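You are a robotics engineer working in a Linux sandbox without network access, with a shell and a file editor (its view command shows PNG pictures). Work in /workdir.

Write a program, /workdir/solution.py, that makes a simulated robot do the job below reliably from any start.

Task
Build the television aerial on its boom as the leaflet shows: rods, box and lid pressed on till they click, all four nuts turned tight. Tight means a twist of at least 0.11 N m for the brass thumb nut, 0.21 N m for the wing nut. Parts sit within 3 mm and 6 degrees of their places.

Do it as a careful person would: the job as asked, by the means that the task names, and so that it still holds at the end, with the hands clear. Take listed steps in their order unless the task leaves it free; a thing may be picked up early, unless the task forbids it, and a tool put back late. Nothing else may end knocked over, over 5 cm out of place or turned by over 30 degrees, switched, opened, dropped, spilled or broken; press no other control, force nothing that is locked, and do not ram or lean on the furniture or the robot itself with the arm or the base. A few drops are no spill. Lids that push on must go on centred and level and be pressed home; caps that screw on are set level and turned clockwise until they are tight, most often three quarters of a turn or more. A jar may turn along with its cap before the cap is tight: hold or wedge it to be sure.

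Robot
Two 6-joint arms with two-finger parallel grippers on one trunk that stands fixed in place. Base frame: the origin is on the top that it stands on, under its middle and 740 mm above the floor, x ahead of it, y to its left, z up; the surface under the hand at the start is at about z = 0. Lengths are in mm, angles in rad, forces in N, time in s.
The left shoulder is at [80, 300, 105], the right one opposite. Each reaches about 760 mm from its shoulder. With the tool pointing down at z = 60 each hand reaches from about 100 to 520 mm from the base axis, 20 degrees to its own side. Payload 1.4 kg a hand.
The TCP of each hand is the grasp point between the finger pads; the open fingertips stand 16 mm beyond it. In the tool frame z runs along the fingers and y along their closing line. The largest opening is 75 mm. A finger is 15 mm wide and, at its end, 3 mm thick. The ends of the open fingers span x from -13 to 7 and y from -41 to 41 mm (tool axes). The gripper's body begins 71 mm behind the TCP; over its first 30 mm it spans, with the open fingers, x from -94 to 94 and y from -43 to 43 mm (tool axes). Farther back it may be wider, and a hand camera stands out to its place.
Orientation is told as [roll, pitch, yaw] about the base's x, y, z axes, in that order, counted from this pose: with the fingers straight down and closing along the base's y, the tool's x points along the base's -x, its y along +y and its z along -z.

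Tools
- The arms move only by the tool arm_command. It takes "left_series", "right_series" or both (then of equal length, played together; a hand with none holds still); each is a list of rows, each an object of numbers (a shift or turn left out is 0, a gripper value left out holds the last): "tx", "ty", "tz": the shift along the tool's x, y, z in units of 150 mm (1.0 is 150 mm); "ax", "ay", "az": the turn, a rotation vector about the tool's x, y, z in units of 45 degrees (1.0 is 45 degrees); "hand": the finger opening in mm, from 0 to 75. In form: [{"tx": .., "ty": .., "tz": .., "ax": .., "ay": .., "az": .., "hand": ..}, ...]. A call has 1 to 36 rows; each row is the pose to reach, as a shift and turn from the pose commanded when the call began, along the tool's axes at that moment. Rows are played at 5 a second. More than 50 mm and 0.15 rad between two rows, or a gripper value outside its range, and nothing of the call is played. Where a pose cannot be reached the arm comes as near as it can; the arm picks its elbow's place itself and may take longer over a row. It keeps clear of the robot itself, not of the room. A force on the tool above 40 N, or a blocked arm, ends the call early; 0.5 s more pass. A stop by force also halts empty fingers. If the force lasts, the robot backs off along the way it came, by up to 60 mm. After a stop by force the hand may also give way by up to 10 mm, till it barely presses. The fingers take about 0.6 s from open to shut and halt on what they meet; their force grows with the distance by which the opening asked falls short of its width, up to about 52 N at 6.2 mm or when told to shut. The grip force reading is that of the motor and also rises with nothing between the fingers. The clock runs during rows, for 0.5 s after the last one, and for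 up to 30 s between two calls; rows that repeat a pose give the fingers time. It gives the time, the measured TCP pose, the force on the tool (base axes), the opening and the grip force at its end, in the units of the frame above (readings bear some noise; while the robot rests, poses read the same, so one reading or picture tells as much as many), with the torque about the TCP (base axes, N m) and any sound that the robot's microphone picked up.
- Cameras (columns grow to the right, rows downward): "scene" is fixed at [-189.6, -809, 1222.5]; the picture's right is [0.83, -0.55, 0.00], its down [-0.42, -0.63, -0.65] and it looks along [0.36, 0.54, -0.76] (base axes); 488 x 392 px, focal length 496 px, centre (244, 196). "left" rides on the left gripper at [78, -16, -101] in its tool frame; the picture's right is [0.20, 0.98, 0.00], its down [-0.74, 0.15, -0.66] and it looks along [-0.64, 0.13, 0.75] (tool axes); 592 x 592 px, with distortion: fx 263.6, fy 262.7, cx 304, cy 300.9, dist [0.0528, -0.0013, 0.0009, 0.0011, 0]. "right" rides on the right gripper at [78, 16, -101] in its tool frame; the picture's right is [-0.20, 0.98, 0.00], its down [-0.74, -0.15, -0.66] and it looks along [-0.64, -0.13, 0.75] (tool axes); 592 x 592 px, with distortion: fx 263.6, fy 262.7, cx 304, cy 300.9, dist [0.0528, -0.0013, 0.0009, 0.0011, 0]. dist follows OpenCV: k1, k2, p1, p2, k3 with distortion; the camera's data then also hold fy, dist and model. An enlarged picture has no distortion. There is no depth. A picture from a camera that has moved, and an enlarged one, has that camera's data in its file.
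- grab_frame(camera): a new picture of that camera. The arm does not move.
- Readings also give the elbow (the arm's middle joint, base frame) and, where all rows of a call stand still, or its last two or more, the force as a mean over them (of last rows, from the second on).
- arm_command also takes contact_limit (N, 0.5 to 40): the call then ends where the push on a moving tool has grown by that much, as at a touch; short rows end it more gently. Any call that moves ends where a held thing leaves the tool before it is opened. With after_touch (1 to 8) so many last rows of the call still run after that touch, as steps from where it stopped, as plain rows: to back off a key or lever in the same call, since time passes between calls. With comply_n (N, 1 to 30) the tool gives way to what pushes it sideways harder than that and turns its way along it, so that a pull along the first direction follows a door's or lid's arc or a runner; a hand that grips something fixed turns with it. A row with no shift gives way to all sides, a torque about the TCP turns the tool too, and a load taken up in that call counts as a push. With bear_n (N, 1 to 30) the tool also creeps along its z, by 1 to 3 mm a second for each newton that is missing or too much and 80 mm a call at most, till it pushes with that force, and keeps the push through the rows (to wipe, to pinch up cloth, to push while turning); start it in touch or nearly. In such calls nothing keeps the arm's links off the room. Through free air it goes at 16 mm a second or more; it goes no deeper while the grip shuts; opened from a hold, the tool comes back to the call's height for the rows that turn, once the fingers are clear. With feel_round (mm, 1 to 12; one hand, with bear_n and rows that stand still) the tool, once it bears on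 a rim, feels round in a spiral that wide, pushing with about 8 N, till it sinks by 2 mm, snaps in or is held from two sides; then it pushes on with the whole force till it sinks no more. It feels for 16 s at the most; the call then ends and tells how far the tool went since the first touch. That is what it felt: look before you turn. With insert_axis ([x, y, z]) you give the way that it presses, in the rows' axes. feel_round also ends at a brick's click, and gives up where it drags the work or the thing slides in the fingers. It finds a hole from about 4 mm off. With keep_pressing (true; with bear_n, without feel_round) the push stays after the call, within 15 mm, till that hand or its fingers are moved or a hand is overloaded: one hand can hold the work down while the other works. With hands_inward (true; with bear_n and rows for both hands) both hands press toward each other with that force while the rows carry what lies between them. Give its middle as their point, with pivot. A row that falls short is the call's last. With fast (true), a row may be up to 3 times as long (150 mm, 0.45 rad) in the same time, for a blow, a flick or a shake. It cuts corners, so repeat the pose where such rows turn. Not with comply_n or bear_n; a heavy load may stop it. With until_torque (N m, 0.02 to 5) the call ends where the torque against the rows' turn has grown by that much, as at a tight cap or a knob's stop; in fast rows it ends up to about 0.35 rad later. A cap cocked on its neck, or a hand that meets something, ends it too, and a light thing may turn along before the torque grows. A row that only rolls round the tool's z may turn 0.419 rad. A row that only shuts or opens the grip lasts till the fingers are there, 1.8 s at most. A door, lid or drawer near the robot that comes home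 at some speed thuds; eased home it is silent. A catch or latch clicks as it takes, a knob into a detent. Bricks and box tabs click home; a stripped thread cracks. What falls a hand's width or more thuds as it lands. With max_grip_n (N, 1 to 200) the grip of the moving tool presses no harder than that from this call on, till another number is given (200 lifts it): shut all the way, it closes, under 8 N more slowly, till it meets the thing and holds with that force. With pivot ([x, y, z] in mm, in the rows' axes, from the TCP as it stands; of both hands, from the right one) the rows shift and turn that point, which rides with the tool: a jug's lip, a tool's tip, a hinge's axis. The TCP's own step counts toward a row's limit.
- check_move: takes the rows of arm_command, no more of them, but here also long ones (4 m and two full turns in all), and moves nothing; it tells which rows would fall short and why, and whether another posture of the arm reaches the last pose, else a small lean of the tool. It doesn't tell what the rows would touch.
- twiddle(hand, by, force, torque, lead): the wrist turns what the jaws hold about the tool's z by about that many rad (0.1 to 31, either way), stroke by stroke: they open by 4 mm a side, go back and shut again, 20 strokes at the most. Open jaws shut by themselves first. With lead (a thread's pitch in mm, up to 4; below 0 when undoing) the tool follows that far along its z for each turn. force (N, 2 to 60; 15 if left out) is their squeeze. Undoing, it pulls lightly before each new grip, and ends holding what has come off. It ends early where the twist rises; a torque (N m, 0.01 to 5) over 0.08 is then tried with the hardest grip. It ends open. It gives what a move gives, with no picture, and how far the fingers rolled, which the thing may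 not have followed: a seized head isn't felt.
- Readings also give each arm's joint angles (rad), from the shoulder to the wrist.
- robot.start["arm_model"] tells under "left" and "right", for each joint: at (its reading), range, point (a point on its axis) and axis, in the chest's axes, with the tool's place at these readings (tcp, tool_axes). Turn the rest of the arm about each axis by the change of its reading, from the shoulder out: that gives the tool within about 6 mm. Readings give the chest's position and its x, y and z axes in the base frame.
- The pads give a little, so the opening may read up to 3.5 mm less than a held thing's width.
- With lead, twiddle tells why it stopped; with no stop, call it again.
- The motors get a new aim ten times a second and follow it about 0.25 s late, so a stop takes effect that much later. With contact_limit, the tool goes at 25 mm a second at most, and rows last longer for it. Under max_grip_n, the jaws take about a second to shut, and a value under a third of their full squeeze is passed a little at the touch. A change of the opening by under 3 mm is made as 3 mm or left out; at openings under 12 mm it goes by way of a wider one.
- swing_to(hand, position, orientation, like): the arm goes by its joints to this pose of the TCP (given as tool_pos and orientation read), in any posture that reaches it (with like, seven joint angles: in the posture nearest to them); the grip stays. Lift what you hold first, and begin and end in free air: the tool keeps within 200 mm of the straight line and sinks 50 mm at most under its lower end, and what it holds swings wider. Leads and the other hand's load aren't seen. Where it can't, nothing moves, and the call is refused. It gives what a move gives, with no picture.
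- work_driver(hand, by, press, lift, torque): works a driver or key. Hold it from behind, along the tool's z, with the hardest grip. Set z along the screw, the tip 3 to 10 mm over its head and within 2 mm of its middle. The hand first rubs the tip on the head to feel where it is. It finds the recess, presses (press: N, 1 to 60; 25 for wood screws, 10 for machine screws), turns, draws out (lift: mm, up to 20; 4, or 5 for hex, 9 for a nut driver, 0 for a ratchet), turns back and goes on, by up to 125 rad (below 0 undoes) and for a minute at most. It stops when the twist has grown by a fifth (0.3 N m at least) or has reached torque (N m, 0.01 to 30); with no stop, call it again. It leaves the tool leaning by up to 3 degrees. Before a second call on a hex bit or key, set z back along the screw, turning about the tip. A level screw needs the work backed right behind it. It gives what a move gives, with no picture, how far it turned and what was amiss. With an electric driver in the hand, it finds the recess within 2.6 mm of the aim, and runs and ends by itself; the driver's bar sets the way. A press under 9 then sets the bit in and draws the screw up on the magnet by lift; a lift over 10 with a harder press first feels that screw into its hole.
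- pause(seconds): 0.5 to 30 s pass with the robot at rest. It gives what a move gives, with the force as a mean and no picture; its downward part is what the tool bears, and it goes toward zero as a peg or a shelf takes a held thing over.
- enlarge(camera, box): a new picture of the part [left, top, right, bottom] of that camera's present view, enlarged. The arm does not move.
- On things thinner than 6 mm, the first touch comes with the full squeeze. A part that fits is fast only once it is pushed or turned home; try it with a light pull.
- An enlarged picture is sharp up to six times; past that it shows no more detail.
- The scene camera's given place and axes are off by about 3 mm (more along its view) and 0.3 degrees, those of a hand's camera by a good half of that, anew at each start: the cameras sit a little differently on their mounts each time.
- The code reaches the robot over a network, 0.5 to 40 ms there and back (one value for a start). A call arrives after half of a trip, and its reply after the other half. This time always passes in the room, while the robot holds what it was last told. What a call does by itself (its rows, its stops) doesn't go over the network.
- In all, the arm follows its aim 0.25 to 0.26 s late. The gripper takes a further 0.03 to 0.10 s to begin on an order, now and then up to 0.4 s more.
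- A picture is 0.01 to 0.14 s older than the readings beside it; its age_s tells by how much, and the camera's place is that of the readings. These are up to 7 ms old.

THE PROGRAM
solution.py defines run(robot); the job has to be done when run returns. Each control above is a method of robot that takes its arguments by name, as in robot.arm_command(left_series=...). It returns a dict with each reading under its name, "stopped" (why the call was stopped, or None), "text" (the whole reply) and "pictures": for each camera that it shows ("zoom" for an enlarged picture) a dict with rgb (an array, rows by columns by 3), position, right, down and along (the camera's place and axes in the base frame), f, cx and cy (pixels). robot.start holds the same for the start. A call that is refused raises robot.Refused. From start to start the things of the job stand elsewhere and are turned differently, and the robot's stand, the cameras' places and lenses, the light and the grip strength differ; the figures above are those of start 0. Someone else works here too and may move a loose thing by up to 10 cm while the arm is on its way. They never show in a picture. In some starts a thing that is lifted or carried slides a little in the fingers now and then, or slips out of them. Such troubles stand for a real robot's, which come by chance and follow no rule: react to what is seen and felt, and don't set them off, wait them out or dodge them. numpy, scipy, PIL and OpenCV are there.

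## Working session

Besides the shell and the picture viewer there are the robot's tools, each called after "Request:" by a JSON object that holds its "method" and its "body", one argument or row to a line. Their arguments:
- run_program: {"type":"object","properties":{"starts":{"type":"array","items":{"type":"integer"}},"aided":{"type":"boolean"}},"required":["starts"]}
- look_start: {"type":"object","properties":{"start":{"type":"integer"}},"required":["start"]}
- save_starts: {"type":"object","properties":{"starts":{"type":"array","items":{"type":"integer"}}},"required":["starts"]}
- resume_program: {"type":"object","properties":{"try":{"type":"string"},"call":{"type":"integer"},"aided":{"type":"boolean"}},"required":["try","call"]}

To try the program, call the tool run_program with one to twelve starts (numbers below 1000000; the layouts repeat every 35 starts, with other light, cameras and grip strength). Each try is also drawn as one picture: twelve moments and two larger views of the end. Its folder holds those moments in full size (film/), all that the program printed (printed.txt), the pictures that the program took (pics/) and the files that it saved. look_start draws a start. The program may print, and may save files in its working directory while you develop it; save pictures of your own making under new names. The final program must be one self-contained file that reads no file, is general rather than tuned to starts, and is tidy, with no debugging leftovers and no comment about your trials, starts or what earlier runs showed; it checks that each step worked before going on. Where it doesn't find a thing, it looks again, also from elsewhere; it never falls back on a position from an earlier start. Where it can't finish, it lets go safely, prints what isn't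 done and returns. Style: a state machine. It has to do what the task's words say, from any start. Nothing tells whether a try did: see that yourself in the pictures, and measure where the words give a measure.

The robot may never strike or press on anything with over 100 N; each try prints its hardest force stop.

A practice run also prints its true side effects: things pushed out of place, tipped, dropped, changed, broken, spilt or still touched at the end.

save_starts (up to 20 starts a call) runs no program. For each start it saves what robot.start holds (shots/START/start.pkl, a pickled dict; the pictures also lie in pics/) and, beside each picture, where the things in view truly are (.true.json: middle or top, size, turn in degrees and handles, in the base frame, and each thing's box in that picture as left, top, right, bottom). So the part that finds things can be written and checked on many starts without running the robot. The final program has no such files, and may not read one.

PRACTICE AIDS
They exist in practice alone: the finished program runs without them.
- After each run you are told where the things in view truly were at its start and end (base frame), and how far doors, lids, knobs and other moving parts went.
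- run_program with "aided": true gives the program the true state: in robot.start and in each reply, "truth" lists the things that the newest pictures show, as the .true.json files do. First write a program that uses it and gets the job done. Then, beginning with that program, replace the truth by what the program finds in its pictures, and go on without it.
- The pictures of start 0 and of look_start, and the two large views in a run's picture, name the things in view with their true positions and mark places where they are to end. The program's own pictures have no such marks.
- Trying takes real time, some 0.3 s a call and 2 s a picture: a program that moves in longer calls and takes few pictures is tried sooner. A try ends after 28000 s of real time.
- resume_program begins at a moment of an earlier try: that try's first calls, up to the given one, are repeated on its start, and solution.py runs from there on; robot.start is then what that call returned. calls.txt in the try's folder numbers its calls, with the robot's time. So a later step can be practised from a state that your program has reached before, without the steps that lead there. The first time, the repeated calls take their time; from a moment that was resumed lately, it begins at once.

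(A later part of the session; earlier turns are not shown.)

```bash
cd /workdir; cat src/j_hands.py src/z_job.py
```

```text
# ---------------------------------------------------------------------------
# Taking parts up, setting them down and pushing them
# ---------------------------------------------------------------------------

GRIP = 30.0                                  # N


class Load:
    """A part in a hand.  G is the tool's pose in the part's frame."""

    def __init__(self, cell, part, hold):
        self.cell, self.part, self.kind, self.arm, self.grasp = cell, part, part.kind, hold.arm, hold.grasp
        self.opening, self.G = hold.opening, inv(part.pose) @ hold.arm.pose
        self.origin, self.width = hold.arm.pose, hold.arm.opening + 1

    @property
    def points(self):
        return carry(inv(self.G), self.kind.skin)

    @property
    def gone(self):
        return self.arm.opening < min(2.0, self.width - 2)

    def hand(self):
        return gripper(round(self.arm.opening + 1)), self.arm.pose

    def moved(self, stopped):
        self.part.pose = self.arm.pose @ inv(self.G)
        if stopped or self.gone:
            raise Trouble(f"a move with the {self.kind.name} was stopped: {stopped or 'it is gone'}")

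    def move(self, T, **options):
        self.moved(self.arm.glide(T, **options))

    def lift(self, least=0.0):
        """Raise the part straight up, until it is above whatever is under it."""
        rise = max(least, 10 - self.cell.obstacles(self.arm).tight.clearance(self.points, self.arm.pose))
        if rise > 0:
            self.moved(self.arm.withdraw(min(rise, 70) * Z))

    def carry_to(self, T):
        q, margin = self.arm.solve(T)
        if margin < 0:
            raise NoWay("a pose is out of reach")
        self.cell.travel(self.arm, q, self.points)
        self.moved(None)

    def squared(self):
        """G, with the gripped faces flat on the pads and midway between them."""
        own = min((inv(twin @ self.grasp.pose) @ self.G for twin in self.kind.twins), key=lambda M: norm(rotvec(M[:3, :3])))
        pinch = (0, 0, TIP - 4)
        M = pose(pinch) @ turn(unit(cross(Y, own[1, :3])), angle_between(Y, own[1, :3])) @ pose(np.negative(pinch))
        return self.G @ M @ shift(0, -(own @ M)[1, 3], 0)

    def examine(self, view, starts, slide_mm, turn_deg):
        """Find how the part sits in the hand.  Returns whether it shows there."""
        axes = self.arm.pose[:3, :3]
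        doubt = np.linalg.inv(trust((slide_mm, 0.6, slide_mm), (2, turn_deg, 2), axes))
        fits = []
        for G in starts:
            expected = self.arm.pose @ inv(G)
            about = lever(expected[:3, 3] - carry(self.arm.pose, (0, 0, TIP - 4)))
            fits.append(seek(self.kind.shape, expected, view, about @ doubt @ about.T, [self.hand()], 300))
        found = max(fits, key=lambda f: f.score)
        if found.score > 0.5:
            self.part.pose, self.G = found.pose, inv(found.pose) @ self.arm.pose
        return found.score > 0.5

    def check(self, *guesses):
        """Look how the part sits in the hand: it may have slid or swung there."""
        if self.examine(self.arm.look(self.close_up(), 1.3), [*guesses, self.G], 2.0, 5.0):
            return
        pinch = shift(0, 0, TIP - 4)
        swings = [self.squared() @ pinch @ turn(Y, angle * DEG) @ inv(pinch) for angle in (0, 15, -15, 32, -32, 55, -55)]
        if not self.examine(self.arm.look(self.close_up(), 1.7), swings, 4.0, 8.0):
            raise Trouble(f"the {self.kind.name} does not show in the hand")

    def close_up(self):
        """Points round what the camera needs to see of the part."""
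        points = self.points[np.linalg.norm(self.points - (0, 0, TIP), axis=1) < 55]
        return carry(self.arm.pose, points)


class Hands(Cell):
    def approach(self, part, hold):
        """Bring the hand near a part and look.  Returns whether the part still lies as it did."""
        arm, before = hold.arm, part.pose
        self.travel(arm, arm.solve(hold.hover)[0], hand=hold.opening)
        view = arm.look()
        found = refind(part, view, self.blockers(arm), self.floor(part.core))
        if found.score > 0.55:
            hold.follow(part, found.pose)
        else:
            self.forget(part)
        self.notice(arm, view, without=part)
        moved, reachable = gap(before, part.pose), arm.solve(hold.tool)[1] > -0.01
        if part not in self.parts or not reachable:
            self.failed_holds.append(hold.tool)
        return part in self.parts and reachable and norm(moved[:2]) < 8 and norm(moved[3:]) < 0.2

    def close_on(self, part, hold):
        """Go the last way to a part and shut the fingers on it.  Returns the load."""
        arm = hold.arm
        stopped = arm.glide(hold.tool @ shift(0, 0, -14), step_mm=20)
        near = carry(part.pose, part.kind.skin)
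        view = arm.look(near[np.linalg.norm(near - hold.tool[:3, 3], axis=1) < 60], 1.35)
        about = lever(part.pose[:3, 3] - hold.tool[:3, 3])
        found = seek(part.kind.shape, part.pose, view, about @ np.linalg.inv(trust(2, (0.6, 0.6, 2))) @ about.T, self.blockers(arm))
        if found.score > 0.6:
            hold.follow(part, found.pose)
        elif found.score < 0.3 and found.seen > 60:
            raise Trouble(f"the {part.kind.name} is no longer under the hand")
        goal = shift(0, 0, -0.3 * arm.height_doubt) @ hold.tool
        stopped = stopped or arm.glide(goal, step_mm=5)
        arm.settle(goal)
        if stopped or apart(arm.pose, goal)[0] > 3.5 + arm.height_doubt:
            raise Trouble(f"the fingers met something at the {part.kind.name}")
        arm.grip(0, max_grip_n=GRIP)
        load = Load(self, part, hold)
        if not hold.grasp.width - 4 < load.width < 2 * span(part.kind, load.G, 3) + 3:
            raise Trouble(f"the fingers did not shut on the {part.kind.name}")
        part.held = True
        return load

    def bring_over(self, load, P):
        """Carry the load to above a place.  Returns whether the place is still free, and the part sits as it did."""
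        arm, before = load.arm, load.G
        load.carry_to(shift(0, 0, 30) @ P @ load.G)
        load.check()
        self.notice(arm, arm.look())
        distance, angle = apart(before, load.G)
        return distance < 3 and angle < 0.1 and self.obstacles(arm).tight.clearance(load.kind.skin, P) > -0.5

    def set_down(self, load, P):
        arm, T = load.arm, P @ load.G
        near = shift(0, 0, 5) @ T
        way = np.r_[line_between(arm.pose, near, 15), line_between(near, shift(0, 0, -1) @ T, 3)]
        load.moved(arm.follow(arm.solve(way)[0]))
        self.let_go(load, -HOVER * T[:3, 2])
        load.part.pose = load.kind.settled(P)

    def put_back(self, load):
        """Lower the load where it was taken up until it touches, however it sits in the hand."""
        arm = load.arm
        if apart(arm.pose, load.origin)[0] > 45:
            load.carry_to(shift(0, 0, 35) @ load.origin)
        arm.glide(shift(0, 0, 1.5) @ load.origin, step_mm=4, contact_limit=14)
        load.part.pose = arm.pose @ inv(load.G)
        self.let_go(load, -HOVER * arm.pose[:3, 2])

    def let_go(self, load, way):
        load.arm.grip(max(load.opening, min(load.arm.opening + 8, 75)))
        load.part.held = False
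        load.arm.withdraw(way)

    def back_off(self, arm):
        """Open the fingers a little and draw the hand out, along itself or upward."""
        if arm.hand == 0:
            arm.grip(min(arm.opening + 14, 75))
        for way in (-35 * arm.pose[:3, 2], 35 * Z, 20 * Z):
            if self.obstacles(arm).far_clearance(arm.q, arm.pose, arm.opening) < 20:
                arm.withdraw(way)

    def push(self, part, hold):
        """Set the shut fingers down beside a part or on it, and move them along, bearing down lightly."""
        for way, force in ((hold.off, 0), (0 * Z, 0), (0 * Z, 2), (hold.way, 2)):
            if hold.arm.glide(pose(way) @ hold.tool, step_mm=6, push=-force * Z):
                raise Trouble(f"the fingers met something as they pushed the {part.kind.name}")
        part.pose = pose(hold.way) @ part.pose
        hold.arm.withdraw(1.3 * hold.off - 4 * unit(hold.way))

    def find_boom_at(self, seat, view, boom, doubt, hidden_by, guide=None):
        """The boom's pose as it shows round a seat, or None.  It is told by all that is on it, or by one kind of part."""
        shape, others = self.assembly(seat.part)
        place = np.eye(4)
        if guide:
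            others = [part for part in self.parts if part.mounted and part.kind is not guide]
            shape, place = guide.shape, next(inv(self.boom) @ part.pose for part in self.parts if part.mounted and part.kind is guide)
            hidden_by = hidden_by + [(BOOM, boom)]
        hidden_by = hidden_by + [(part.kind.shape, boom @ inv(self.boom) @ part.pose) for part in others]
        about = lever((boom @ place - seat.pose(boom))[:3, 3])
        found = seek(shape, boom @ place, view, about @ np.linalg.inv(doubt) @ about.T, hidden_by)
        return found.pose @ inv(place) if found.score > 0.45 else None

    def find_at_seat(self, arm, seat, T):
        """Look for a part on its seat or on the way to it, where it was last known to have the pose T.

        Returns its pose in the seat's frame, or None."""
        kind, place = seat.kind, seat.pose(self.boom)
        view = arm.look(carry(place, slab((-55, 55), (-60, 60), 10)), 1.0)
        blockers = self.blockers(arm, seat.part)
        boom = self.find_boom_at(seat, view, self.boom, trust(2.5, 0.6), [blockers[0], (kind.shape, place)])
        place = place if boom is None else seat.pose(boom)
        yaw = math.atan2(*(inv(place) @ T)[1::-1, 0])
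        yaws = (yaw + np.array([0, 30, -30, 60, -60, 90]) * DEG if kind is WING_NUT else [0.0])
        for heights, doubt in (((0,), trust(1.2, (2, 2, 6))), ((seat.stop + 3, seat.entry, seat.entry / 2), trust(3, 6))):
            fits = [seek(kind.shape, place @ shift(0, 0, height) @ turn(Z, a), view, np.linalg.inv(doubt), blockers, 250)
                    for height in heights for a in yaws]
            found = max(fits, key=lambda f: f.score)
            if found.score > 0.55:
                return inv(place) @ found.pose
        return None


def refind(part, view, blockers, floor):
    """Fit a part that has been seen before, and may lie a little off from there."""
    slid = slide(part.kind.shape, [part.pose], view, 6 + 1.5 * view.height_doubt, blockers)
    starts = [part.pose] + slid + [part.kind.dropped(T, view, floor) for T in slid]
    return max((fit_lying(part.kind, T, view, blockers, floor, 3.0, 300, 0.62) for T in starts), key=lambda found: found.score)


# ---------------------------------------------------------------------------
# The job, as a state machine
# ---------------------------------------------------------------------------

class Job:
    """Each state is a method that returns the next state, or None at the end."""
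    SETBACKS, MOVES, SEARCHES = 10, 24, 3    # allowed for one seat

    def __init__(self, robot):
        self.cell, self.seats = Hands(robot), seats()
        self.seat = self.part = self.planner = self.hold = self.load = self.fitter = self.place = None
        self.aside = False                   # the part is only to be moved out of the way
        self.at_seat = False                 # the part has been brought over its seat
        self.setbacks = self.moves = self.searches = 0

    def run(self, state):
        while state:
            try:
                state = state()
            except Trouble as trouble:
                print(f"{state.__name__}: {trouble}")
                self.setbacks += 1
                state = self.after_trouble(state)

    def after_trouble(self, state):
        if state == self.finish:
            return self.report if self.setbacks > self.SETBACKS + 6 else self.finish
        if self.setbacks > self.SETBACKS:
            return self.finish
        if state in (self.approach, self.pick, self.push):
            self.cell.failed_holds.append(self.hold.tool)
        if state == self.put_down and self.place is not None:
            self.cell.failed_places.append(self.place)
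        return state if state in (self.set_up, self.calibrate, self.survey) else self.recover

    # Getting to know the room

    def set_up(self):
        cell = self.cell
        cell.park_both()
        cell.boom, share = find_boom(cell.robot)
        cell.leaflet, _ = scan_table(LEAFLET, scene_view(cell.robot), (520, 650), (-550, 550), 6)
        if share < 0.15:
            raise Trouble("the boom does not show")
        return self.calibrate

    def calibrate(self):
        self.cell.calibrate()
        return self.survey

    def survey(self):
        cell = self.cell
        for place in cell.tiles():
            cell.scan(place)
        for part in cell.doubtful()[:8]:
            cell.look_again(part)
        cell.surveyed = True
        return self.choose

    def search(self):
        """Look for the part that is wanted next: at doubtful things first, then all over the table."""
        cell, kind = self.cell, self.seat.kind
        self.searches += 1
        alike = [part for part in cell.loose() if part.kind.colour == kind.colour and self.searches > 1]
        looks = [functools.partial(cell.look_again, part) for part in cell.doubtful() + alike]
        for look in looks + [functools.partial(cell.scan, place) for place in cell.tiles()]:
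            look()
            if any(part.kind is kind for part in cell.loose()):
                return self.choose
        return self.search if self.searches < self.SEARCHES else self.finish

    def look_round(self):
        """Look for a part round the place where it was last known to be."""
        cell, part = self.cell, self.part
        cell.forget(part)
        for offset in ((0, 0, 0), (0, 0, 0), (90, 0, 0), (-90, 0, 0), (0, 100, 0), (0, -100, 0)):
            if cell.missing(part.kind) > 0:
                cell.scan(part.core + offset, (260, 320, 400))
        return self.choose

    # Bringing a part to its seat

    def choose(self):
        cell = self.cell
        waiting = [seat for seat in self.seats if not seat.done]
        self.moves += 1
        if not waiting or self.moves > self.MOVES:
            return self.finish
        self.seat, self.at_seat = waiting[0], False
        if self.seat.part:
            return self.check_seat
        fitting = [part for part in cell.loose() if part.kind is self.seat.kind]
        if not fitting:
            return self.search
        fitting.sort(key=lambda part: (part is not self.part, part.score < 0.6, norm(part.core - self.seat.pose(cell.boom)[:3, 3])))
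        in_the_way = cell.lying_at(self.seat) if self.moves < self.MOVES / 2 else []
        for part in in_the_way + fitting + cell.neighbours(fitting[0])[:3] * (self.moves > 2):
            seat = next((seat for seat in waiting if seat.kind is part.kind), None)
            if seat and self.plan(part, seat):
                self.aside = seat is not self.seat or any(other is not part for other in in_the_way)
                return self.approach
        self.part = fitting[0]
        return self.look_round

    def plan(self, part, seat):
        """Find a hold that begins a chain to the seat, or else a way to push the part.  Returns whether there is one."""
        underside = part.kind.underside(part.pose)
        part.pose = shift(0, 0, -underside * (underside < 4.5)) @ part.pose
        self.part, self.planner = part, Planner(self.cell, part, seat)
        cost, self.hold = self.planner.first_hold()
        if cost > 5.5:
            gain = 0.2 if self.hold or self.moves < 6 else -0.4
            self.hold = Pusher(self.cell, part, False).find(gain) or self.hold or Pusher(self.cell, part, True).find(gain)
        return self.hold is not None

    def approach(self):
        if self.cell.approach(self.part, self.hold):
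            return self.pick if self.hold.grasp else self.push
        return self.choose if self.part in self.cell.parts else self.look_round

    def push(self):
        self.cell.push(self.part, self.hold)
        return self.look_round

    def pick(self):
        self.load = load = self.cell.close_on(self.part, self.hold)
        load.lift(30)
        load.check(load.squared())
        self.fitter = Fitter(self.cell, load, self.seat)
        return self.fit if load.grasp.mounts and not self.aside and self.fitter.can_reach() else self.put_down

    def put_down(self):
        load = self.load
        for _ in range(3):
            self.place = self.planner.destination(load.arm, load.G, load.width, load.opening)
            if self.place is not None and self.cell.bring_over(load, self.place):
                self.cell.set_down(load, self.place)
                self.load = None
                return self.choose
            self.planner = Planner(self.cell, self.part, self.planner.seat)
        self.cell.failed_holds.append(self.hold.tool)
        return self.put_back

    def put_back(self):
        self.cell.put_back(self.load)
        self.load = None
        return self.look_round

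    def fit(self):
        self.at_seat = True
        self.fitter.hover()
        if not self.fitter.can_reach():
            raise Trouble(f"the {self.part.kind.name} has slid too far in the hand")
        self.fitter.enter()
        return {"rests": self.release, "clicks": self.press, "screws": self.screw}[self.seat.fixing]

    def press(self):
        self.seat.fixed = self.fitter.press()
        if not self.seat.fixed:
            raise Trouble(f"the {self.part.kind.name} has not clicked")
        return self.release

    def release(self):
        load, self.load = self.load, None
        self.seat.part, load.part.mounted = load.part, True
        self.cell.let_go(load, 45 * Z)
        return self.check_seat

    def screw(self):
        """Turn tight the nut that is in the hand, or the one that has been left on its stud."""
        seat, load, self.load = self.seat, self.load, None
        seat.part, self.part.held, self.part.mounted = self.part, False, True
        winder = Winder(self.cell, self.fitter.arm, seat)
        if load is None:
            winder.come_down()
        winder.run_down()
        seat.fixed, seat.part.pose = True, winder.nut
        winder.arm.grip(winder.opening)
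        winder.arm.withdraw(45 * Z)
        return self.check_seat

    def check_seat(self):
        """See how the part lies on its seat, now that it has been let go."""
        cell, seat, part = self.cell, self.seat, self.part
        place = seat.pose(cell.boom)
        found = cell.find_at_seat(cell.active, seat, part.pose) if seat.part and cell.active else None
        for _ in range(2):
            if found is None:
                found = cell.find_at_seat(cell.face(place[:3, 3], (190, 240, 300)), seat, part.pose)
        off = carry(np.eye(4) if found is None else found, seat.key) - seat.key
        on_line = found is not None and norm(off[:2]) < 3 and found[2, 2] > math.cos(8 * DEG)
        if seat.fixed or on_line and seat.fixing == "rests" and off[2] < 3:
            part.pose = place @ level(found) @ shift(*-level(found)[:3, 3]) if on_line and seat.fixing == "screws" else place
            return self.tick_off
        if found is not None:
            part.pose = place @ found
        if on_line and seat.fixing == "screws" and off[2] < seat.entry - 2:
            return self.screw
        seat.part, part.mounted = None, False
        return self.look_round if found is None else self.choose

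    def tick_off(self):
        self.seat.part, self.part.mounted, self.seat.done = self.part, True, True
        self.setbacks = self.moves = self.searches = 0
        self.cell.failed_holds.clear()
        if all(seat.done for seat in self.seats if seat.kind is self.part.kind):
            for part in self.cell.loose():
                if part.kind is self.part.kind:
                    part.kind, part.pose, part.score = UNKNOWN, shift(*part.core[:2], 0), 0.0
        return self.choose

    # Setbacks, and the end

    def recover(self):
        """Get the hand into free air, and find out where the part has got to."""
        load, arm = self.load, self.cell.active
        if load and load.part.held:
            arm.grip(0)
            load.part.pose = arm.pose @ inv(load.G)
            if not load.gone:
                return self.recover_load
            load.part.held = False
        self.load = None
        if arm:
            self.cell.back_off(arm)
        if self.part is None or self.seat.done:
            return self.choose
        near_seat = norm((self.part.core - self.seat.pose(self.cell.boom)[:3, 3])[:2]) < 45
        return self.check_seat if self.at_seat and near_seat or self.seat.part else self.look_round

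    def recover_load(self):
        load = self.load
        if "snap" in load.arm.heard and self.at_seat:
            self.seat.fixed = True
            return self.release
        load.lift()
        try:
            load.check()
        except Trouble:
            return self.put_back
        self.at_seat, self.planner = False, Planner(self.cell, self.part, self.planner.seat)
        return self.put_down if self.setbacks < self.SETBACKS - 2 else self.put_back

    def finish(self):
        cell, load, self.load = self.cell, self.load, None
        if load and load.part.held and not load.gone:
            load.lift()
            cell.put_back(load)
        if cell.active:
            cell.back_off(cell.active)
            cell.park()
        return self.report

    def report(self):
        waiting = [seat.kind.name for seat in self.seats if not seat.done]
        print("Not done: " + ", ".join(waiting) if waiting else "The aerial is built.")


def run(robot):
    job = Job(robot)
    job.run(job.set_up)
```

```bash
cd /workdir; cat src/g_parts.py src/h_cell.py
```

```text
# ---------------------------------------------------------------------------
# The kinds of parts, and telling them in a picture
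# ---------------------------------------------------------------------------

DENSITY = {"metal": 2.7, "steel": 7.8, "brass": 8.5}
HALF_TURN = turn(Z, math.pi)


class Kind:
    """core: height of the middle of its bulk; spread: how far from there it is still thick;
    spins: in how many equal steps it can be turned about its z and be the same;
    rock: from how great a tilt it falls back to standing upright, with room to spare;
    perches: sides on which it may be found lying, but which it is not to be set down on."""

    def __init__(self, name, shape, count, colour, core, spread, spins=2, rock=7, perches=()):
        self.name, self.shape, self.count, self.colour, self.rock = name, shape, count, colour, rock * DEG
        self.core, self.spread = core * Z, spread
        self.twins = [turn(Z, 2 * math.pi * k / spins) for k in range(spins)]
        self.skin, self.fine_skin = shape.skin(4), shape.skin(1.5)
        masses = [piece.volume * DENSITY.get(piece.tone, 1.2) for piece in shape.pieces]
        self.balance = np.average([piece.points.mean(0) for piece in shape.pieces], 0, masses)
        self.steady_rests = self.find_rests()
        self.rests = self.steady_rests + [self.rest_on(unit(down)) for down in perches]

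    def rest_on(self, down):
        """The pose in which this side of the part lies on a table, with its core over the origin."""
        T = pose(R=rot(X * math.pi if down[2] > 0.9999 else unit(cross(down, -Z)) * angle_between(down, -Z)))
        return shift(*-carry(T, self.core)[:2], -self.underside(T)) @ T

    def find_rests(self):
        """The poses in which the part stays lying."""
        points, rests, downs = self.shape.points, [], []
        planes = np.unique(ConvexHull(points).equations.round(3), axis=0)
        for *down, offset in planes[np.argsort(planes[:, 2])]:
            down = unit(down)
            T = self.rest_on(down)
            P, balance = carry(T, points), carry(T, self.balance)
            foot = P[P[:, 2] < 0.15, :2] - balance[:2]
            steady = cv2.pointPolygonTest(cv2.convexHull(foot.astype(np.float32)), (0, 0), True)
            if steady > 0.1 * balance[2] and all(angle_between(down, d) > 0.2 for d in downs):
                downs += [twin[:3, :3] @ down for twin in self.twins]
                rests.append(T)
        return rests

    def leeway(self, rest, axis):
        """How far the part can be tilted from a rest about this axis and still fall back, with some room to spare."""
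        P, balance = carry(rest, self.shape.points), carry(rest, self.balance)
        return 0.7 * math.atan2(((P[P[:, 2] < 0.15] - balance) @ cross(axis, Z)).max(), balance[2])

    def underside(self, T):
        """The height of the part's lowest point."""
        return carry(T, self.shape.points)[:, 2].min()

    def dropped(self, T, view, floor):
        """The pose of rest on the floor that looks most like T in the view."""
        rest = self.settled(T, floor)
        core = carry(rest, self.core)
        return pose(view.ground(view.project(carry(T, self.core)), core[2]) - core) @ rest

    def settled(self, T, floor=0.0):
        """The pose of rest on the floor that is nearest to T."""
        twin, rest = max(itertools.product(self.twins, self.rests), key=lambda pair: (T @ pair[0])[2, :3] @ pair[1][2, :3])
        M = (T @ twin)[:3, :3] @ rest[:3, :3].T
        yaw = math.atan2(M[1, 0] - M[0, 1], M[0, 0] + M[1, 1])
        return shift(*carry(T, self.core)[:2], floor) @ turn(Z, yaw) @ rest @ inv(twin)


ROD = Kind("rod", rod_shape(63.5, "black"), 8, "grey", 5, 14)
REFLECTOR = Kind("reflector", rod_shape(114.5, "red"), 1, "red", 5, 14)
BLOCK = Kind("clamp block", block_shape(), 1, "grey", 11, 30)
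STRAP = Kind("strap", strap_shape(), 1, "grey", 6, 32)
WING_NUT = Kind("wing nut", wing_nut_shape(), 2, "grey", 9, 15, rock=25, perches=[(0.27, -1, 0), (-0.27, -1, 0)])
THUMB_NUT = Kind("thumb nut", thumb_nut_shape(), 2, "yellow", 8.5, 9, spins=20)
BASE = Kind("box base", base_shape(), 1, "yellow", 5, 25)
DIPOLE = Kind("dipole", dipole_shape(), 1, "grey", 14, 14, spins=1, perches=[-Z])
BOARD = Kind("board", board_shape(), 1, "green", 3, 22)
LID = Kind("lid", lid_shape(), 1, "yellow", 17.5, 25)
UNKNOWN = Kind("unknown thing", Shape(tube((0, 0, 0), (0, 0, 30), 15, "black")), 0, "any", 8, 0, spins=20)
KINDS = (BLOCK, STRAP, WING_NUT, BASE, DIPOLE, BOARD, THUMB_NUT, LID, REFLECTOR, ROD)


@dataclass(eq=False)
class Part:
    kind: Kind
    pose: np.ndarray
    score: float = 0.0
    detail: float = 0.0     # pixels to a millimetre, when it was last seen
    held: bool = False
    mounted: bool = False

    @property
    def core(self):
        return carry(self.pose, self.kind.core)


@dataclass
class Spot:
    """A patch of a picture that is not bare table, round its thickest point."""
    middle: np.ndarray
    pixels: np.ndarray
    thickness: float        # mm
    colour: str
    place: np.ndarray


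def disc(radius):
    return cv2.getStructuringElement(cv2.MORPH_ELLIPSE, (2 * max(1, round(radius)) + 1,) * 2)


def find_spots(view, ignored, wooden):
    """The patches that differ from the table and are thicker than a rod's tube, the thickest first.

    Where the wooden step shows, only a patch's colour counts."""
    samples = view.colour[::8, ::8][ignored[::8, ::8] == 0]
    if len(samples) < 100:
        return []
    off = view.colour - np.median(samples, axis=0)
    pixel = view.over_table(lambda P: carry(inv(view.pose), P)[..., 2] / view.f[0])
    odd = (view.sharpness > 0.04) | (np.abs(off[..., 2]) > 0.14) | (np.abs(off[..., 1]) > 0.16)
    odd &= (wooden == 0) | (np.abs(off[..., 1] - 0.1) > 0.17) | (off[..., 2] > 0.2)
    odd = cv2.morphologyEx(odd.astype(np.uint8), cv2.MORPH_CLOSE, disc(2))
    gaps = cv2.connectedComponents(1 - odd, connectivity=4)[1]
    odd = (odd | (np.bincount(gaps.ravel(), pixel.ravel() ** 2) < 200)[gaps]) & (ignored == 0)
    thickness = 2 * (cv2.distanceTransform(odd, cv2.DIST_L2, 5) - 2) * pixel
    labels, spots = cv2.connectedComponents(odd)[1], []
    while thickness.max() > 8:
        row, column = np.unravel_index(np.argmax(thickness), thickness.shape)
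        v, u = np.nonzero(labels == labels[row, column])
        away, thick = np.hypot(u - column, v - row) * pixel[row, column], thickness[row, column]
        _, red, yellow = off[v, u][away < thick / 2 + 6].T
        shares = {"red": 2 * np.mean(red > 0.4), "green": np.mean(red < -0.35), "yellow": np.mean(yellow > 0.2), "grey": 0.15}
        spots.append(Spot(np.array([column, row]), np.c_[u, v][away < 26], thick, max(shares, key=shares.get),
                          view.ground((column, row), 9)))
        thickness[v[away < 14 + thick / 2], u[away < 14 + thick / 2]] = 0
    return spots


def fit_lying(kind, T, view, blockers, floor, reach=2.5, count=150, askew=0.0):
    """Fit a part that lies about as T tells.  Let it lean if it touches a blocker, or if it scores under askew."""
    rest, doubt = kind.settled(T, floor), view.height_doubt
    start = shift(0, 0, np.clip((carry(T, kind.core) - carry(rest, kind.core))[2], -2 * doubt, 2 * doubt)) @ rest
    flat = fit(kind.shape, start, [view], trust((8, 8, doubt), (0.7, 0.7, 10)), blockers, np.geomspace(reach, 0.3, 6), rest, count)
    if flat.score > 0.75 or flat.score >= askew and all(shape.distance(carry(inv(place) @ T, kind.skin)).min() > 4
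                                                        for shape, place in blockers):
        return flat
    expected = T if kind.underside(T) > floor + 10 or apart(T, rest)[1] > 0.2 else rest
    leaning = fit(kind.shape, T, [view], trust((8, 8, 3 + doubt), 10), blockers, np.geomspace(1.5 * reach, 0.3, 10), expected, count)
    return flat if kind.underside(leaning.pose) < -3 * doubt or leaning.score < flat.score + 0.1 else leaning


def explains(kind, found, view, spot):
    """How well a fitted part accounts for a spot: by its own edges, by covering the spot, and by the spot's edges."""
    u, v = spot.pixels.T
    shown = cv2.dilate(view.cover(solids_of(kind.shape, found.pose)), disc(4))
    drawn = np.zeros(view.size[::-1], np.uint8)
    uv = np.rint(view.project(carry(found.pose, outline(kind.shape, found.pose, view, count=500).points))).astype(int)
    drawn[uv[:, 1], uv[:, 0]] = 1
    edges = np.average(cv2.dilate(drawn, disc(3))[v, u], weights=(view.sharpness[v, u] > 0.045) + 1e-6)
    return found.score * (0.4 + 0.4 * shown[v, u].mean() + 0.2 * edges) * min(1.0, found.seen / 60) * shown[tuple(spot.middle[::-1])]


def recognise(view, spot, kinds, blockers, floor):
    """The part that is likeliest to be what shows at a spot, or None.  kinds gives each kind's odds."""
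    def fitted(kind, T, askew=0.0):
        found = fit_lying(kind, T, view, blockers, floor, askew=askew)
        likely = kinds[kind] * (0.9 if found.pose[2, 2] < -0.5 else 1.0)
        return Part(kind, found.pose, likely * explains(kind, found, view, spot))

    guesses = []
    for kind in kinds:
        for number, rest in enumerate(kind.rests):
            at = shift(*view.ground(spot.middle, floor + carry(rest, kind.core)[2])[:2], floor)
            fine = np.linspace(-15, 15, 3 + int(kind.shape.radius / 7))[:-1] * DEG
            for yaw in np.arange(0, 360 / (min(len(kind.twins), 12) if rest[2, 2] ** 2 > 0.99 else 1), 30) * DEG:
                line = outline(kind.shape, at @ turn(Z, yaw) @ rest, view, count=70)
                if len(line.points) > 20:
                    swept = [sweep(line, at @ turn(Z, yaw + a) @ rest, view, kind.spread, 1.2) for a in fine]
                    guesses.append((*max(swept, key=lambda item: item[0]), kind, number))
    parts, tried = [], []
    for _, shifted, kind, number in sorted(guesses, key=lambda guess: -guess[0]):
        if tried.count((kind, number)) < 2 and sum(k is kind for k, _ in tried) < 3:
            tried.append((kind, number))
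            parts.append(fitted(kind, kind.dropped(swung(view, *shifted), view, floor)))
    parts.sort(key=lambda part: -part.score)
    if parts and 0.3 < parts[0].score < 0.62:
        parts += [part for part in [fitted(part.kind, part.pose, 0.75) for part in parts[:3]] if part.score > 0.65]
    return max(parts, key=lambda part: part.score, default=None)


@dataclass(eq=False)
class Seat:
    """Where a part belongs, and how it is fixed there: "rests", "clicks" or "screws"."""
    kind: Kind
    place: tuple            # from the middle of the boom's top
    fixing: str
    entry: float            # how far above its seat the part first meets what guides it
    stop: float = 0.0       # how far above its seat the part comes to rest before it is fixed
    key: tuple = (0, 0, 0)  # the point of the part that has to be aligned
    part: Part = None       # once it may no longer be lifted off
    fixed: bool = False     # a click has been heard, or a tight nut's twist has been felt
    done: bool = False

    def pose(self, boom):
        return boom @ shift(0, 0, BOOM_TOP) @ shift(*self.place)


def seats():
    """In the order of the leaflet."""
    clamp = np.mean(STUDS)
    return [Seat(BLOCK, (0, clamp, 0), "rests", 44),
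            Seat(STRAP, (0, clamp, 22), "rests", 22),
            *[Seat(WING_NUT, (0, y, 26), "screws", 18, 6) for y in STUDS],
            Seat(BASE, (0, BOX_HOLE, 0), "clicks", 11, 1),
            Seat(DIPOLE, (0, BOX_HOLE + 35.4, 0.4), "rests", 18, key=(0, -35.4, 8.6)),
            Seat(BOARD, (0, BOX_HOLE, 13.8), "rests", 13.2),
            *[Seat(THUMB_NUT, (x, BOX_HOLE, 15.9), "screws", 11.1, 5.3) for x in TERMINALS],
            Seat(LID, (0, BOX_HOLE, 3), "clicks", 6, 1),
            Seat(REFLECTOR, (0, REFLECTOR_HOLE, 0), "clicks", 11, 1),
            *[Seat(ROD, (0, y, 0), "clicks", 11, 1) for y in ROD_HOLES]]


# ---------------------------------------------------------------------------
# The work place: both arms, what is known of the room, and where to look from
# ---------------------------------------------------------------------------

SIGHT_LINE = unit([-0.2, 0.0, 1.0])          # tool axes: the middle of what the hand leaves free of its picture


class Cell:
    """One arm works at a time, while the other is parked."""

    def __init__(self, robot):
        self.robot = robot
        self.arms = [Arm(robot, "left"), Arm(robot, "right")]
        self.boom = self.leaflet = self.active = None
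        self.parts, self.surveyed = [], False
        self.looks = []                       # what has been looked at, and from where
        self.failed_holds = []                # tool poses at which a part could not be taken
        self.failed_places = []               # where a part could not be set down
        self._maps = {}

    def loose(self):
        return [part for part in self.parts if not part.held and not part.mounted]

    def missing(self, kind):
        """Of how many parts of a kind it is not known where they are."""
        return kind.count - sum(part.kind is kind for part in self.parts)

    def doubtful(self):
        return [part for part in self.loose() if part.score < 0.6 or self.missing(part.kind) < 0]

    def forget(self, part):
        if part in self.parts:
            self.parts.remove(part)

    def mistrust(self, tools):
        """The cost of these tool poses for being near to ones that have not worked, or like them."""
        return sum(0.45 * (np.linalg.norm((tools - T)[:, :3] * (30, 30, 30, scale), axis=(1, 2)) < 20)
                   for T in self.failed_holds for scale in (1, 0.2))

    def lying_at(self, seat):
        """The loose parts that would be hard to get at once this seat is filled."""
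        cover = Heights(solids_of(seat.kind.shape, seat.pose(self.boom)), 22)
        return [part for part in self.loose() if part.kind is not UNKNOWN
                and cover.above(part.core * (1, 1, 0) + circle((0, 0, 0), Z, part.kind.spread)).min() < 0]

    def neighbours(self, part):
        """The loose parts that may keep the nearer hand from this one, the likeliest first."""
        base = min((arm.base for arm in self.arms), key=lambda base: norm(base - part.core))
        lane = part.core + np.outer((0, 60, 120, 180), unit(base - part.core))
        aside = {other: np.linalg.norm(lane - other.core, axis=1).min() for other in self.loose()}
        return sorted((other for other in aside if other.kind not in (part.kind, UNKNOWN) and aside[other] < 110), key=aside.get)

    def obstacles(self, arm, without=None, maps=Heights):
        things = [(part.kind.shape, part.pose) for part in self.parts if part is not without and not part.held]
        key = (arm.side, maps, self.surveyed, self.boom.tobytes(), b"".join(T.tobytes() for _, T in things))
        if key not in self._maps:
            if len(self._maps) > 5:
                del self._maps[next(iter(self._maps))]
            solids = [points for shape, T in things for points in solids_of(shape, T)]
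            if not self.surveyed:
                solids += [carry(self.boom, slab(*WORK_AREA, 42)), carry(self.boom, slab((-30, 30), (170, 300), 88))]
            self._maps[key] = Obstacles(arm, solids + furniture(self.boom, self.leaflet), maps)
        return self._maps[key]

    def park_both(self):
        """From the start, before anything is known: up first, then out to the side."""
        for arm in self.arms:
            arm.anchor()
            arm.follow(joint_path(arm, [arm.q, np.r_[arm.q[0], PARKED[1:]], PARKED], 36), free=True)

    def park(self):
        if self.active:
            self.travel(self.active, PARKED)
            self.active = None

    def travel(self, arm, goal, load=None, hand=None):
        """Take an arm through free air to a posture, with the points that it carries or with a new opening."""
        if self.active is not arm:
            self.park()
            self.active = arm
        for _ in range(3):
            arm.anchor()
            stopped = arm.follow(self.obstacles(arm).way_to(goal, max(arm.opening, hand or 0), load), free=True, hand=hand)
            if stopped:
                raise Trouble(f"the {arm.side} arm was stopped on its way: {stopped}")
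            if arm.aim_known:
                return

    def viewpoints(self, arm, target, distance, rolls=(-1.6, -0.8, 0, 0.8, 1.6), leans=np.arange(-0.4, 1.0, 0.13),
                   side_leans=(-0.6, -0.3, 0, 0.3, 0.6)):
        """Postures from which the camera sees the target, each with the slant of its line of sight."""
        heading = math.atan2(*(target - arm.base)[1::-1])
        R = np.array([tool_axes(heading, *angles) for angles in itertools.product(leans, rolls, side_leans)])
        rays = R @ SIGHT_LINE
        T = np.tile(np.eye(4), (len(R), 1, 1))
        T[:, :3, :3], T[:, :3, 3] = R, target - distance * rays - R @ arm.mount[:3, 3]
        q, margin = arm.solve(T)
        q, T, rays = q[margin > 0.05], T[margin > 0.05], rays[margin > 0.05]
        around = self.obstacles(arm)
        open_line = around.tight.above(target - np.arange(90, distance, 15)[:, None, None] * rays).min(0) > 0
        good = open_line & (around.far_clearance(q, T, 75) > 20)
        return q[good], np.arccos(-rays[good, 2])

    def face(self, target, distances):
        """Bring a camera to look at the target, from another side than before."""
        best, unlike = None, [place for seen, place in self.looks if norm(seen - target) < 60][-3:]
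        for arm, distance in itertools.product(self.arms, distances):
            q, slant = self.viewpoints(arm, target, distance)
            if len(q):
                cost = slant + 0.08 * np.abs(q - arm.q).sum(1) + 0.15 * (arm is not self.active) + distance / 500
                rays = arm.pose_at(q)[:, :3, :3] @ SIGHT_LINE
                for place in unlike:
                    cost += np.maximum(0, 0.6 - np.linalg.norm(rays - unit(target - place), axis=1)) * 3
                if best is None or cost.min() < best[0]:
                    best = cost.min(), arm, q[np.argmin(cost)]
        if best is None:
            raise NoWay("no camera can be brought to look there")
        _, arm, goal = best
        self.looks.append((target, carry(arm.pose_at(goal), arm.mount[:3, 3])))
        self.travel(arm, goal, hand=75)
        return arm

    def calibrate(self):
        """Look at the boom from postures that differ as much as they can, until the errors are known."""
        calibration = Calibration(self.arms, self.boom)
        for y in (240, -240, 160):
            arm = self.face(carry(self.boom, (0, y, 25)), (320, 370))
            if calibration.slide_along(arm, arm.look()):
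                break
        for arm in self.arms:
            choices = np.vstack([self.viewpoints(arm, carry(self.boom, (0, y, 25)), distance, (-1.7, -0.8, 0, 0.8, 1.7),
                                                 np.arange(-0.3, 0.7, 0.15), (-0.4, 0, 0.4))[0]
                                 for y in (-230, -80, 80, 230) for distance in (215, 260)])
            choices = choices[np.linspace(0, len(choices) - 1, 150).astype(int)]
            found, mounted = 0, False
            for _ in range(20):
                gains = []
                for q in choices:
                    A, noise = calibration.slopes(arm, q)
                    seen = np.linalg.inv(trust(0.3, (0.05, 0.4, 0.05)))
                    gains.append(np.linalg.slogdet(np.eye(6) + A @ calibration.covariance @ A.T @ np.linalg.inv(noise + seen))[1])
                goal, choices = choices[np.argmax(gains)], np.delete(choices, np.argmax(gains), 0)
                try:
                    self.travel(arm, goal)
                except NoWay:
                    continue
                mounted = mounted or mount_camera(arm)
                found += calibration.sight(arm, arm.look())
                self.boom = calibration.boom
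                if found >= 8:
                    break
            else:
                raise Trouble(f"the {arm.side} camera does not find the boom")
        return calibration

    def tiles(self):
        """Middles of the squares in which the table is searched."""
        (near, far), (right, left) = WORK_AREA
        tiles = []
        for k, y in enumerate(np.linspace(left - 100, right + 100, 6)):
            for x in np.linspace(near + 110, far - 110, 4)[::(-1) ** k]:
                middle = carry(self.boom, (x, y, 0))
                behind, beside, _ = carry(inv(self.leaflet), middle)
                if behind < 0 or abs(beside) > 160:
                    tiles.append(middle)
        return tiles

    def scan(self, place, distances=(300, 360, 430), half=130):
        """Look at a square of the table, if a camera can be brought there."""
        middle = place * (1, 1, 0)
        try:
            arm = self.face(middle, distances)
        except NoWay:
            return
        self.notice(arm, arm.look(middle + slab((-half, half), (-half, half), 0), 1.0))

    def look_again(self, part):
        """Find out anew what a thing is, from close by."""
        if part in self.parts:
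            part.score = part.detail = 0.0
            self.scan(part.core, (200, 250, 320, 400), 85)

    def blockers(self, arm, without=None):
        """What may hide a thing from this arm's camera."""
        things = [(part.kind.shape, part.pose) for part in self.parts if part is not without and part.kind is not UNKNOWN
                  and (part.held or part.mounted)]
        return [(gripper(round(arm.opening)), arm.pose), (BOOM, self.boom), (STEP, self.boom)] + things

    def assembly(self, without=None):
        """The boom with the parts that are on it, as one shape; and the nuts, whose turn is not known so well."""
        parts = [part for part in self.parts if part.mounted and part is not without]
        nuts = [part for part in parts if part.kind in (WING_NUT, THUMB_NUT)]
        items = [displaced(item, (inv(self.boom) @ part.pose)[:3, 3]) for part in parts if part not in nuts
                 for item in part.kind.shape.items]
        return Shape(*BOOM.items, *items), nuts

    def hidden_pixels(self, arm, view):
        """The pixels that show the robot, the leaflet or the wall."""
        lumps = [np.r_[circle((0, 0, 0), Z, 52), circle((-20, 0, 110), Z, 52)],
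                 np.r_[circle((-20, 0, 110), Z, 35), circle((-150, 0, 400), Z, 45)]]
        for each in self.arms:
            x, y, _ = each.base
            places = np.r_[[each.base], each.chain(each.q)[1][1:4]]
            lumps += [slab((x - 42, x + 42), (y - 105, y + 105), 3)]
            lumps += [np.vstack([circle(a + (b - a) * t, axis, 48, 8) for axis in (X, Y, Z)])
                      for a, b in zip(places, places[1:]) for t in np.linspace(0, 1, 7)]
        lumps = [points for points in lumps if carry(inv(view.pose), points)[:, 2].min() > 20]
        lumps += solids_of(gripper(round(arm.opening)), arm.pose)
        lumps += solids_of(LEAFLET, self.leaflet) + [carry(self.leaflet, slab((0, 190), (-215, 215), 0))]
        wall = view.over_table(lambda P: carry(inv(self.boom), P)[..., 0]) > WALL - 5
        return cv2.dilate(view.cover(lumps), disc(view.f[0] / 55)) | wall

    def on_table(self, place, spare):
        """Whether a place lies in the work area, or no farther than this beyond its ends and clear of the neighbour."""
        (near, far), (right, left) = WORK_AREA
        x, y, _ = carry(inv(self.boom), place)
        beside_kit = y < NEIGHBOUR[1][1] + 12 and NEIGHBOUR[0][0] - 25 < x < NEIGHBOUR[0][1] + 25
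        return near - 40 < x < far + min(spare, 0) and right - spare < y < left + spare and not beside_kit

    def floor(self, place):
        """The height of what a part lies on at this place: the table or the dipole's step."""
        return 6.0 if STEP.distance(carry(inv(self.boom), [(*place[:2], 3)]))[0] < 2 else 0.0

    def notice(self, arm, view, without=None):
        """Bring what is known of the loose parts up to date with a view."""
        hidden = self.hidden_pixels(arm, view)
        room = cv2.distanceTransform(np.pad(1 - hidden, 1), cv2.DIST_L2, 3)[1:-1, 1:-1]
        blockers = self.blockers(arm)

        def detail_at(point, clear_mm):
            C = carry(inv(view.pose), point)
            u, v = np.clip(np.rint(view.pixels(C)), 0, view.size - 1).astype(int)
            detail, steep = view.f[0] / max(C[2], 1), view.pose[2, 3] - point[2] > 0.4 * norm(C)
            return detail if steep and C[2] > 40 and detail > 0.85 and room[v, u] > clear_mm * detail else 0.0

        for part in [part for part in self.loose() if part is not without]:
            detail = detail_at(part.core, 14)
            if detail and part.kind is UNKNOWN:
                self.parts.remove(part)
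            elif detail > 0.5 * part.detail:
                found = fit_lying(part.kind, part.pose, view, blockers, self.floor(part.core), 3.5, askew=0.55)
                if found.score < 0.55 and found.seen > 50 or part.score < 0.6 and detail > part.detail:
                    self.parts.remove(part)
                elif found.seen > 50 and detail > 0.8 * part.detail:
                    part.pose, part.detail = found.pose, detail
        fixed = solids_of(BOOM, self.boom) + [s for p in self.parts if p.held or p.mounted for s in solids_of(p.kind.shape, p.pose)]
        fixed, wooden = (cv2.dilate(view.cover(solids), disc(view.f[0] / 100)) for solids in (fixed, solids_of(STEP, self.boom)))
        for spot in find_spots(view, hidden | fixed, wooden):
            known = view.cover([s for part in self.parts for s in solids_of(part.kind.shape, part.pose)])
            detail = detail_at(spot.place, 12)
            if (not detail or not self.on_table(spot.place, 95) or spot.thickness > 70
                    or cv2.dilate(known, disc(4 * detail))[spot.middle[1], spot.middle[0]]):
                continue
            kinds = {kind: 1.0 if self.missing(kind) > 0 else 0.88 for kind in KINDS if kind.colour == spot.colour
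                     and sum(part.kind is kind and (part.held or part.mounted) for part in self.parts) < kind.count}
            best = recognise(view, spot, kinds, blockers, self.floor(spot.place))
            if best and best.score > 0.5:
                self.admit(best, detail)
            elif self.on_table(spot.place, -25) and not self.floor(spot.place) and spot.thickness > 11:
                self.admit(Part(UNKNOWN, shift(*spot.place[:2], 0)), detail)

    def admit(self, part, detail):
        """Add a part that has been found, in place of older entries that cannot be true as well."""
        part.detail = detail
        if part.kind is not UNKNOWN:
            for other in self.loose():
                if part.kind.shape.distance(carry(inv(part.pose), other.core)[None])[0] < 5:
                    self.parts.remove(other)
        self.parts.append(part)
```

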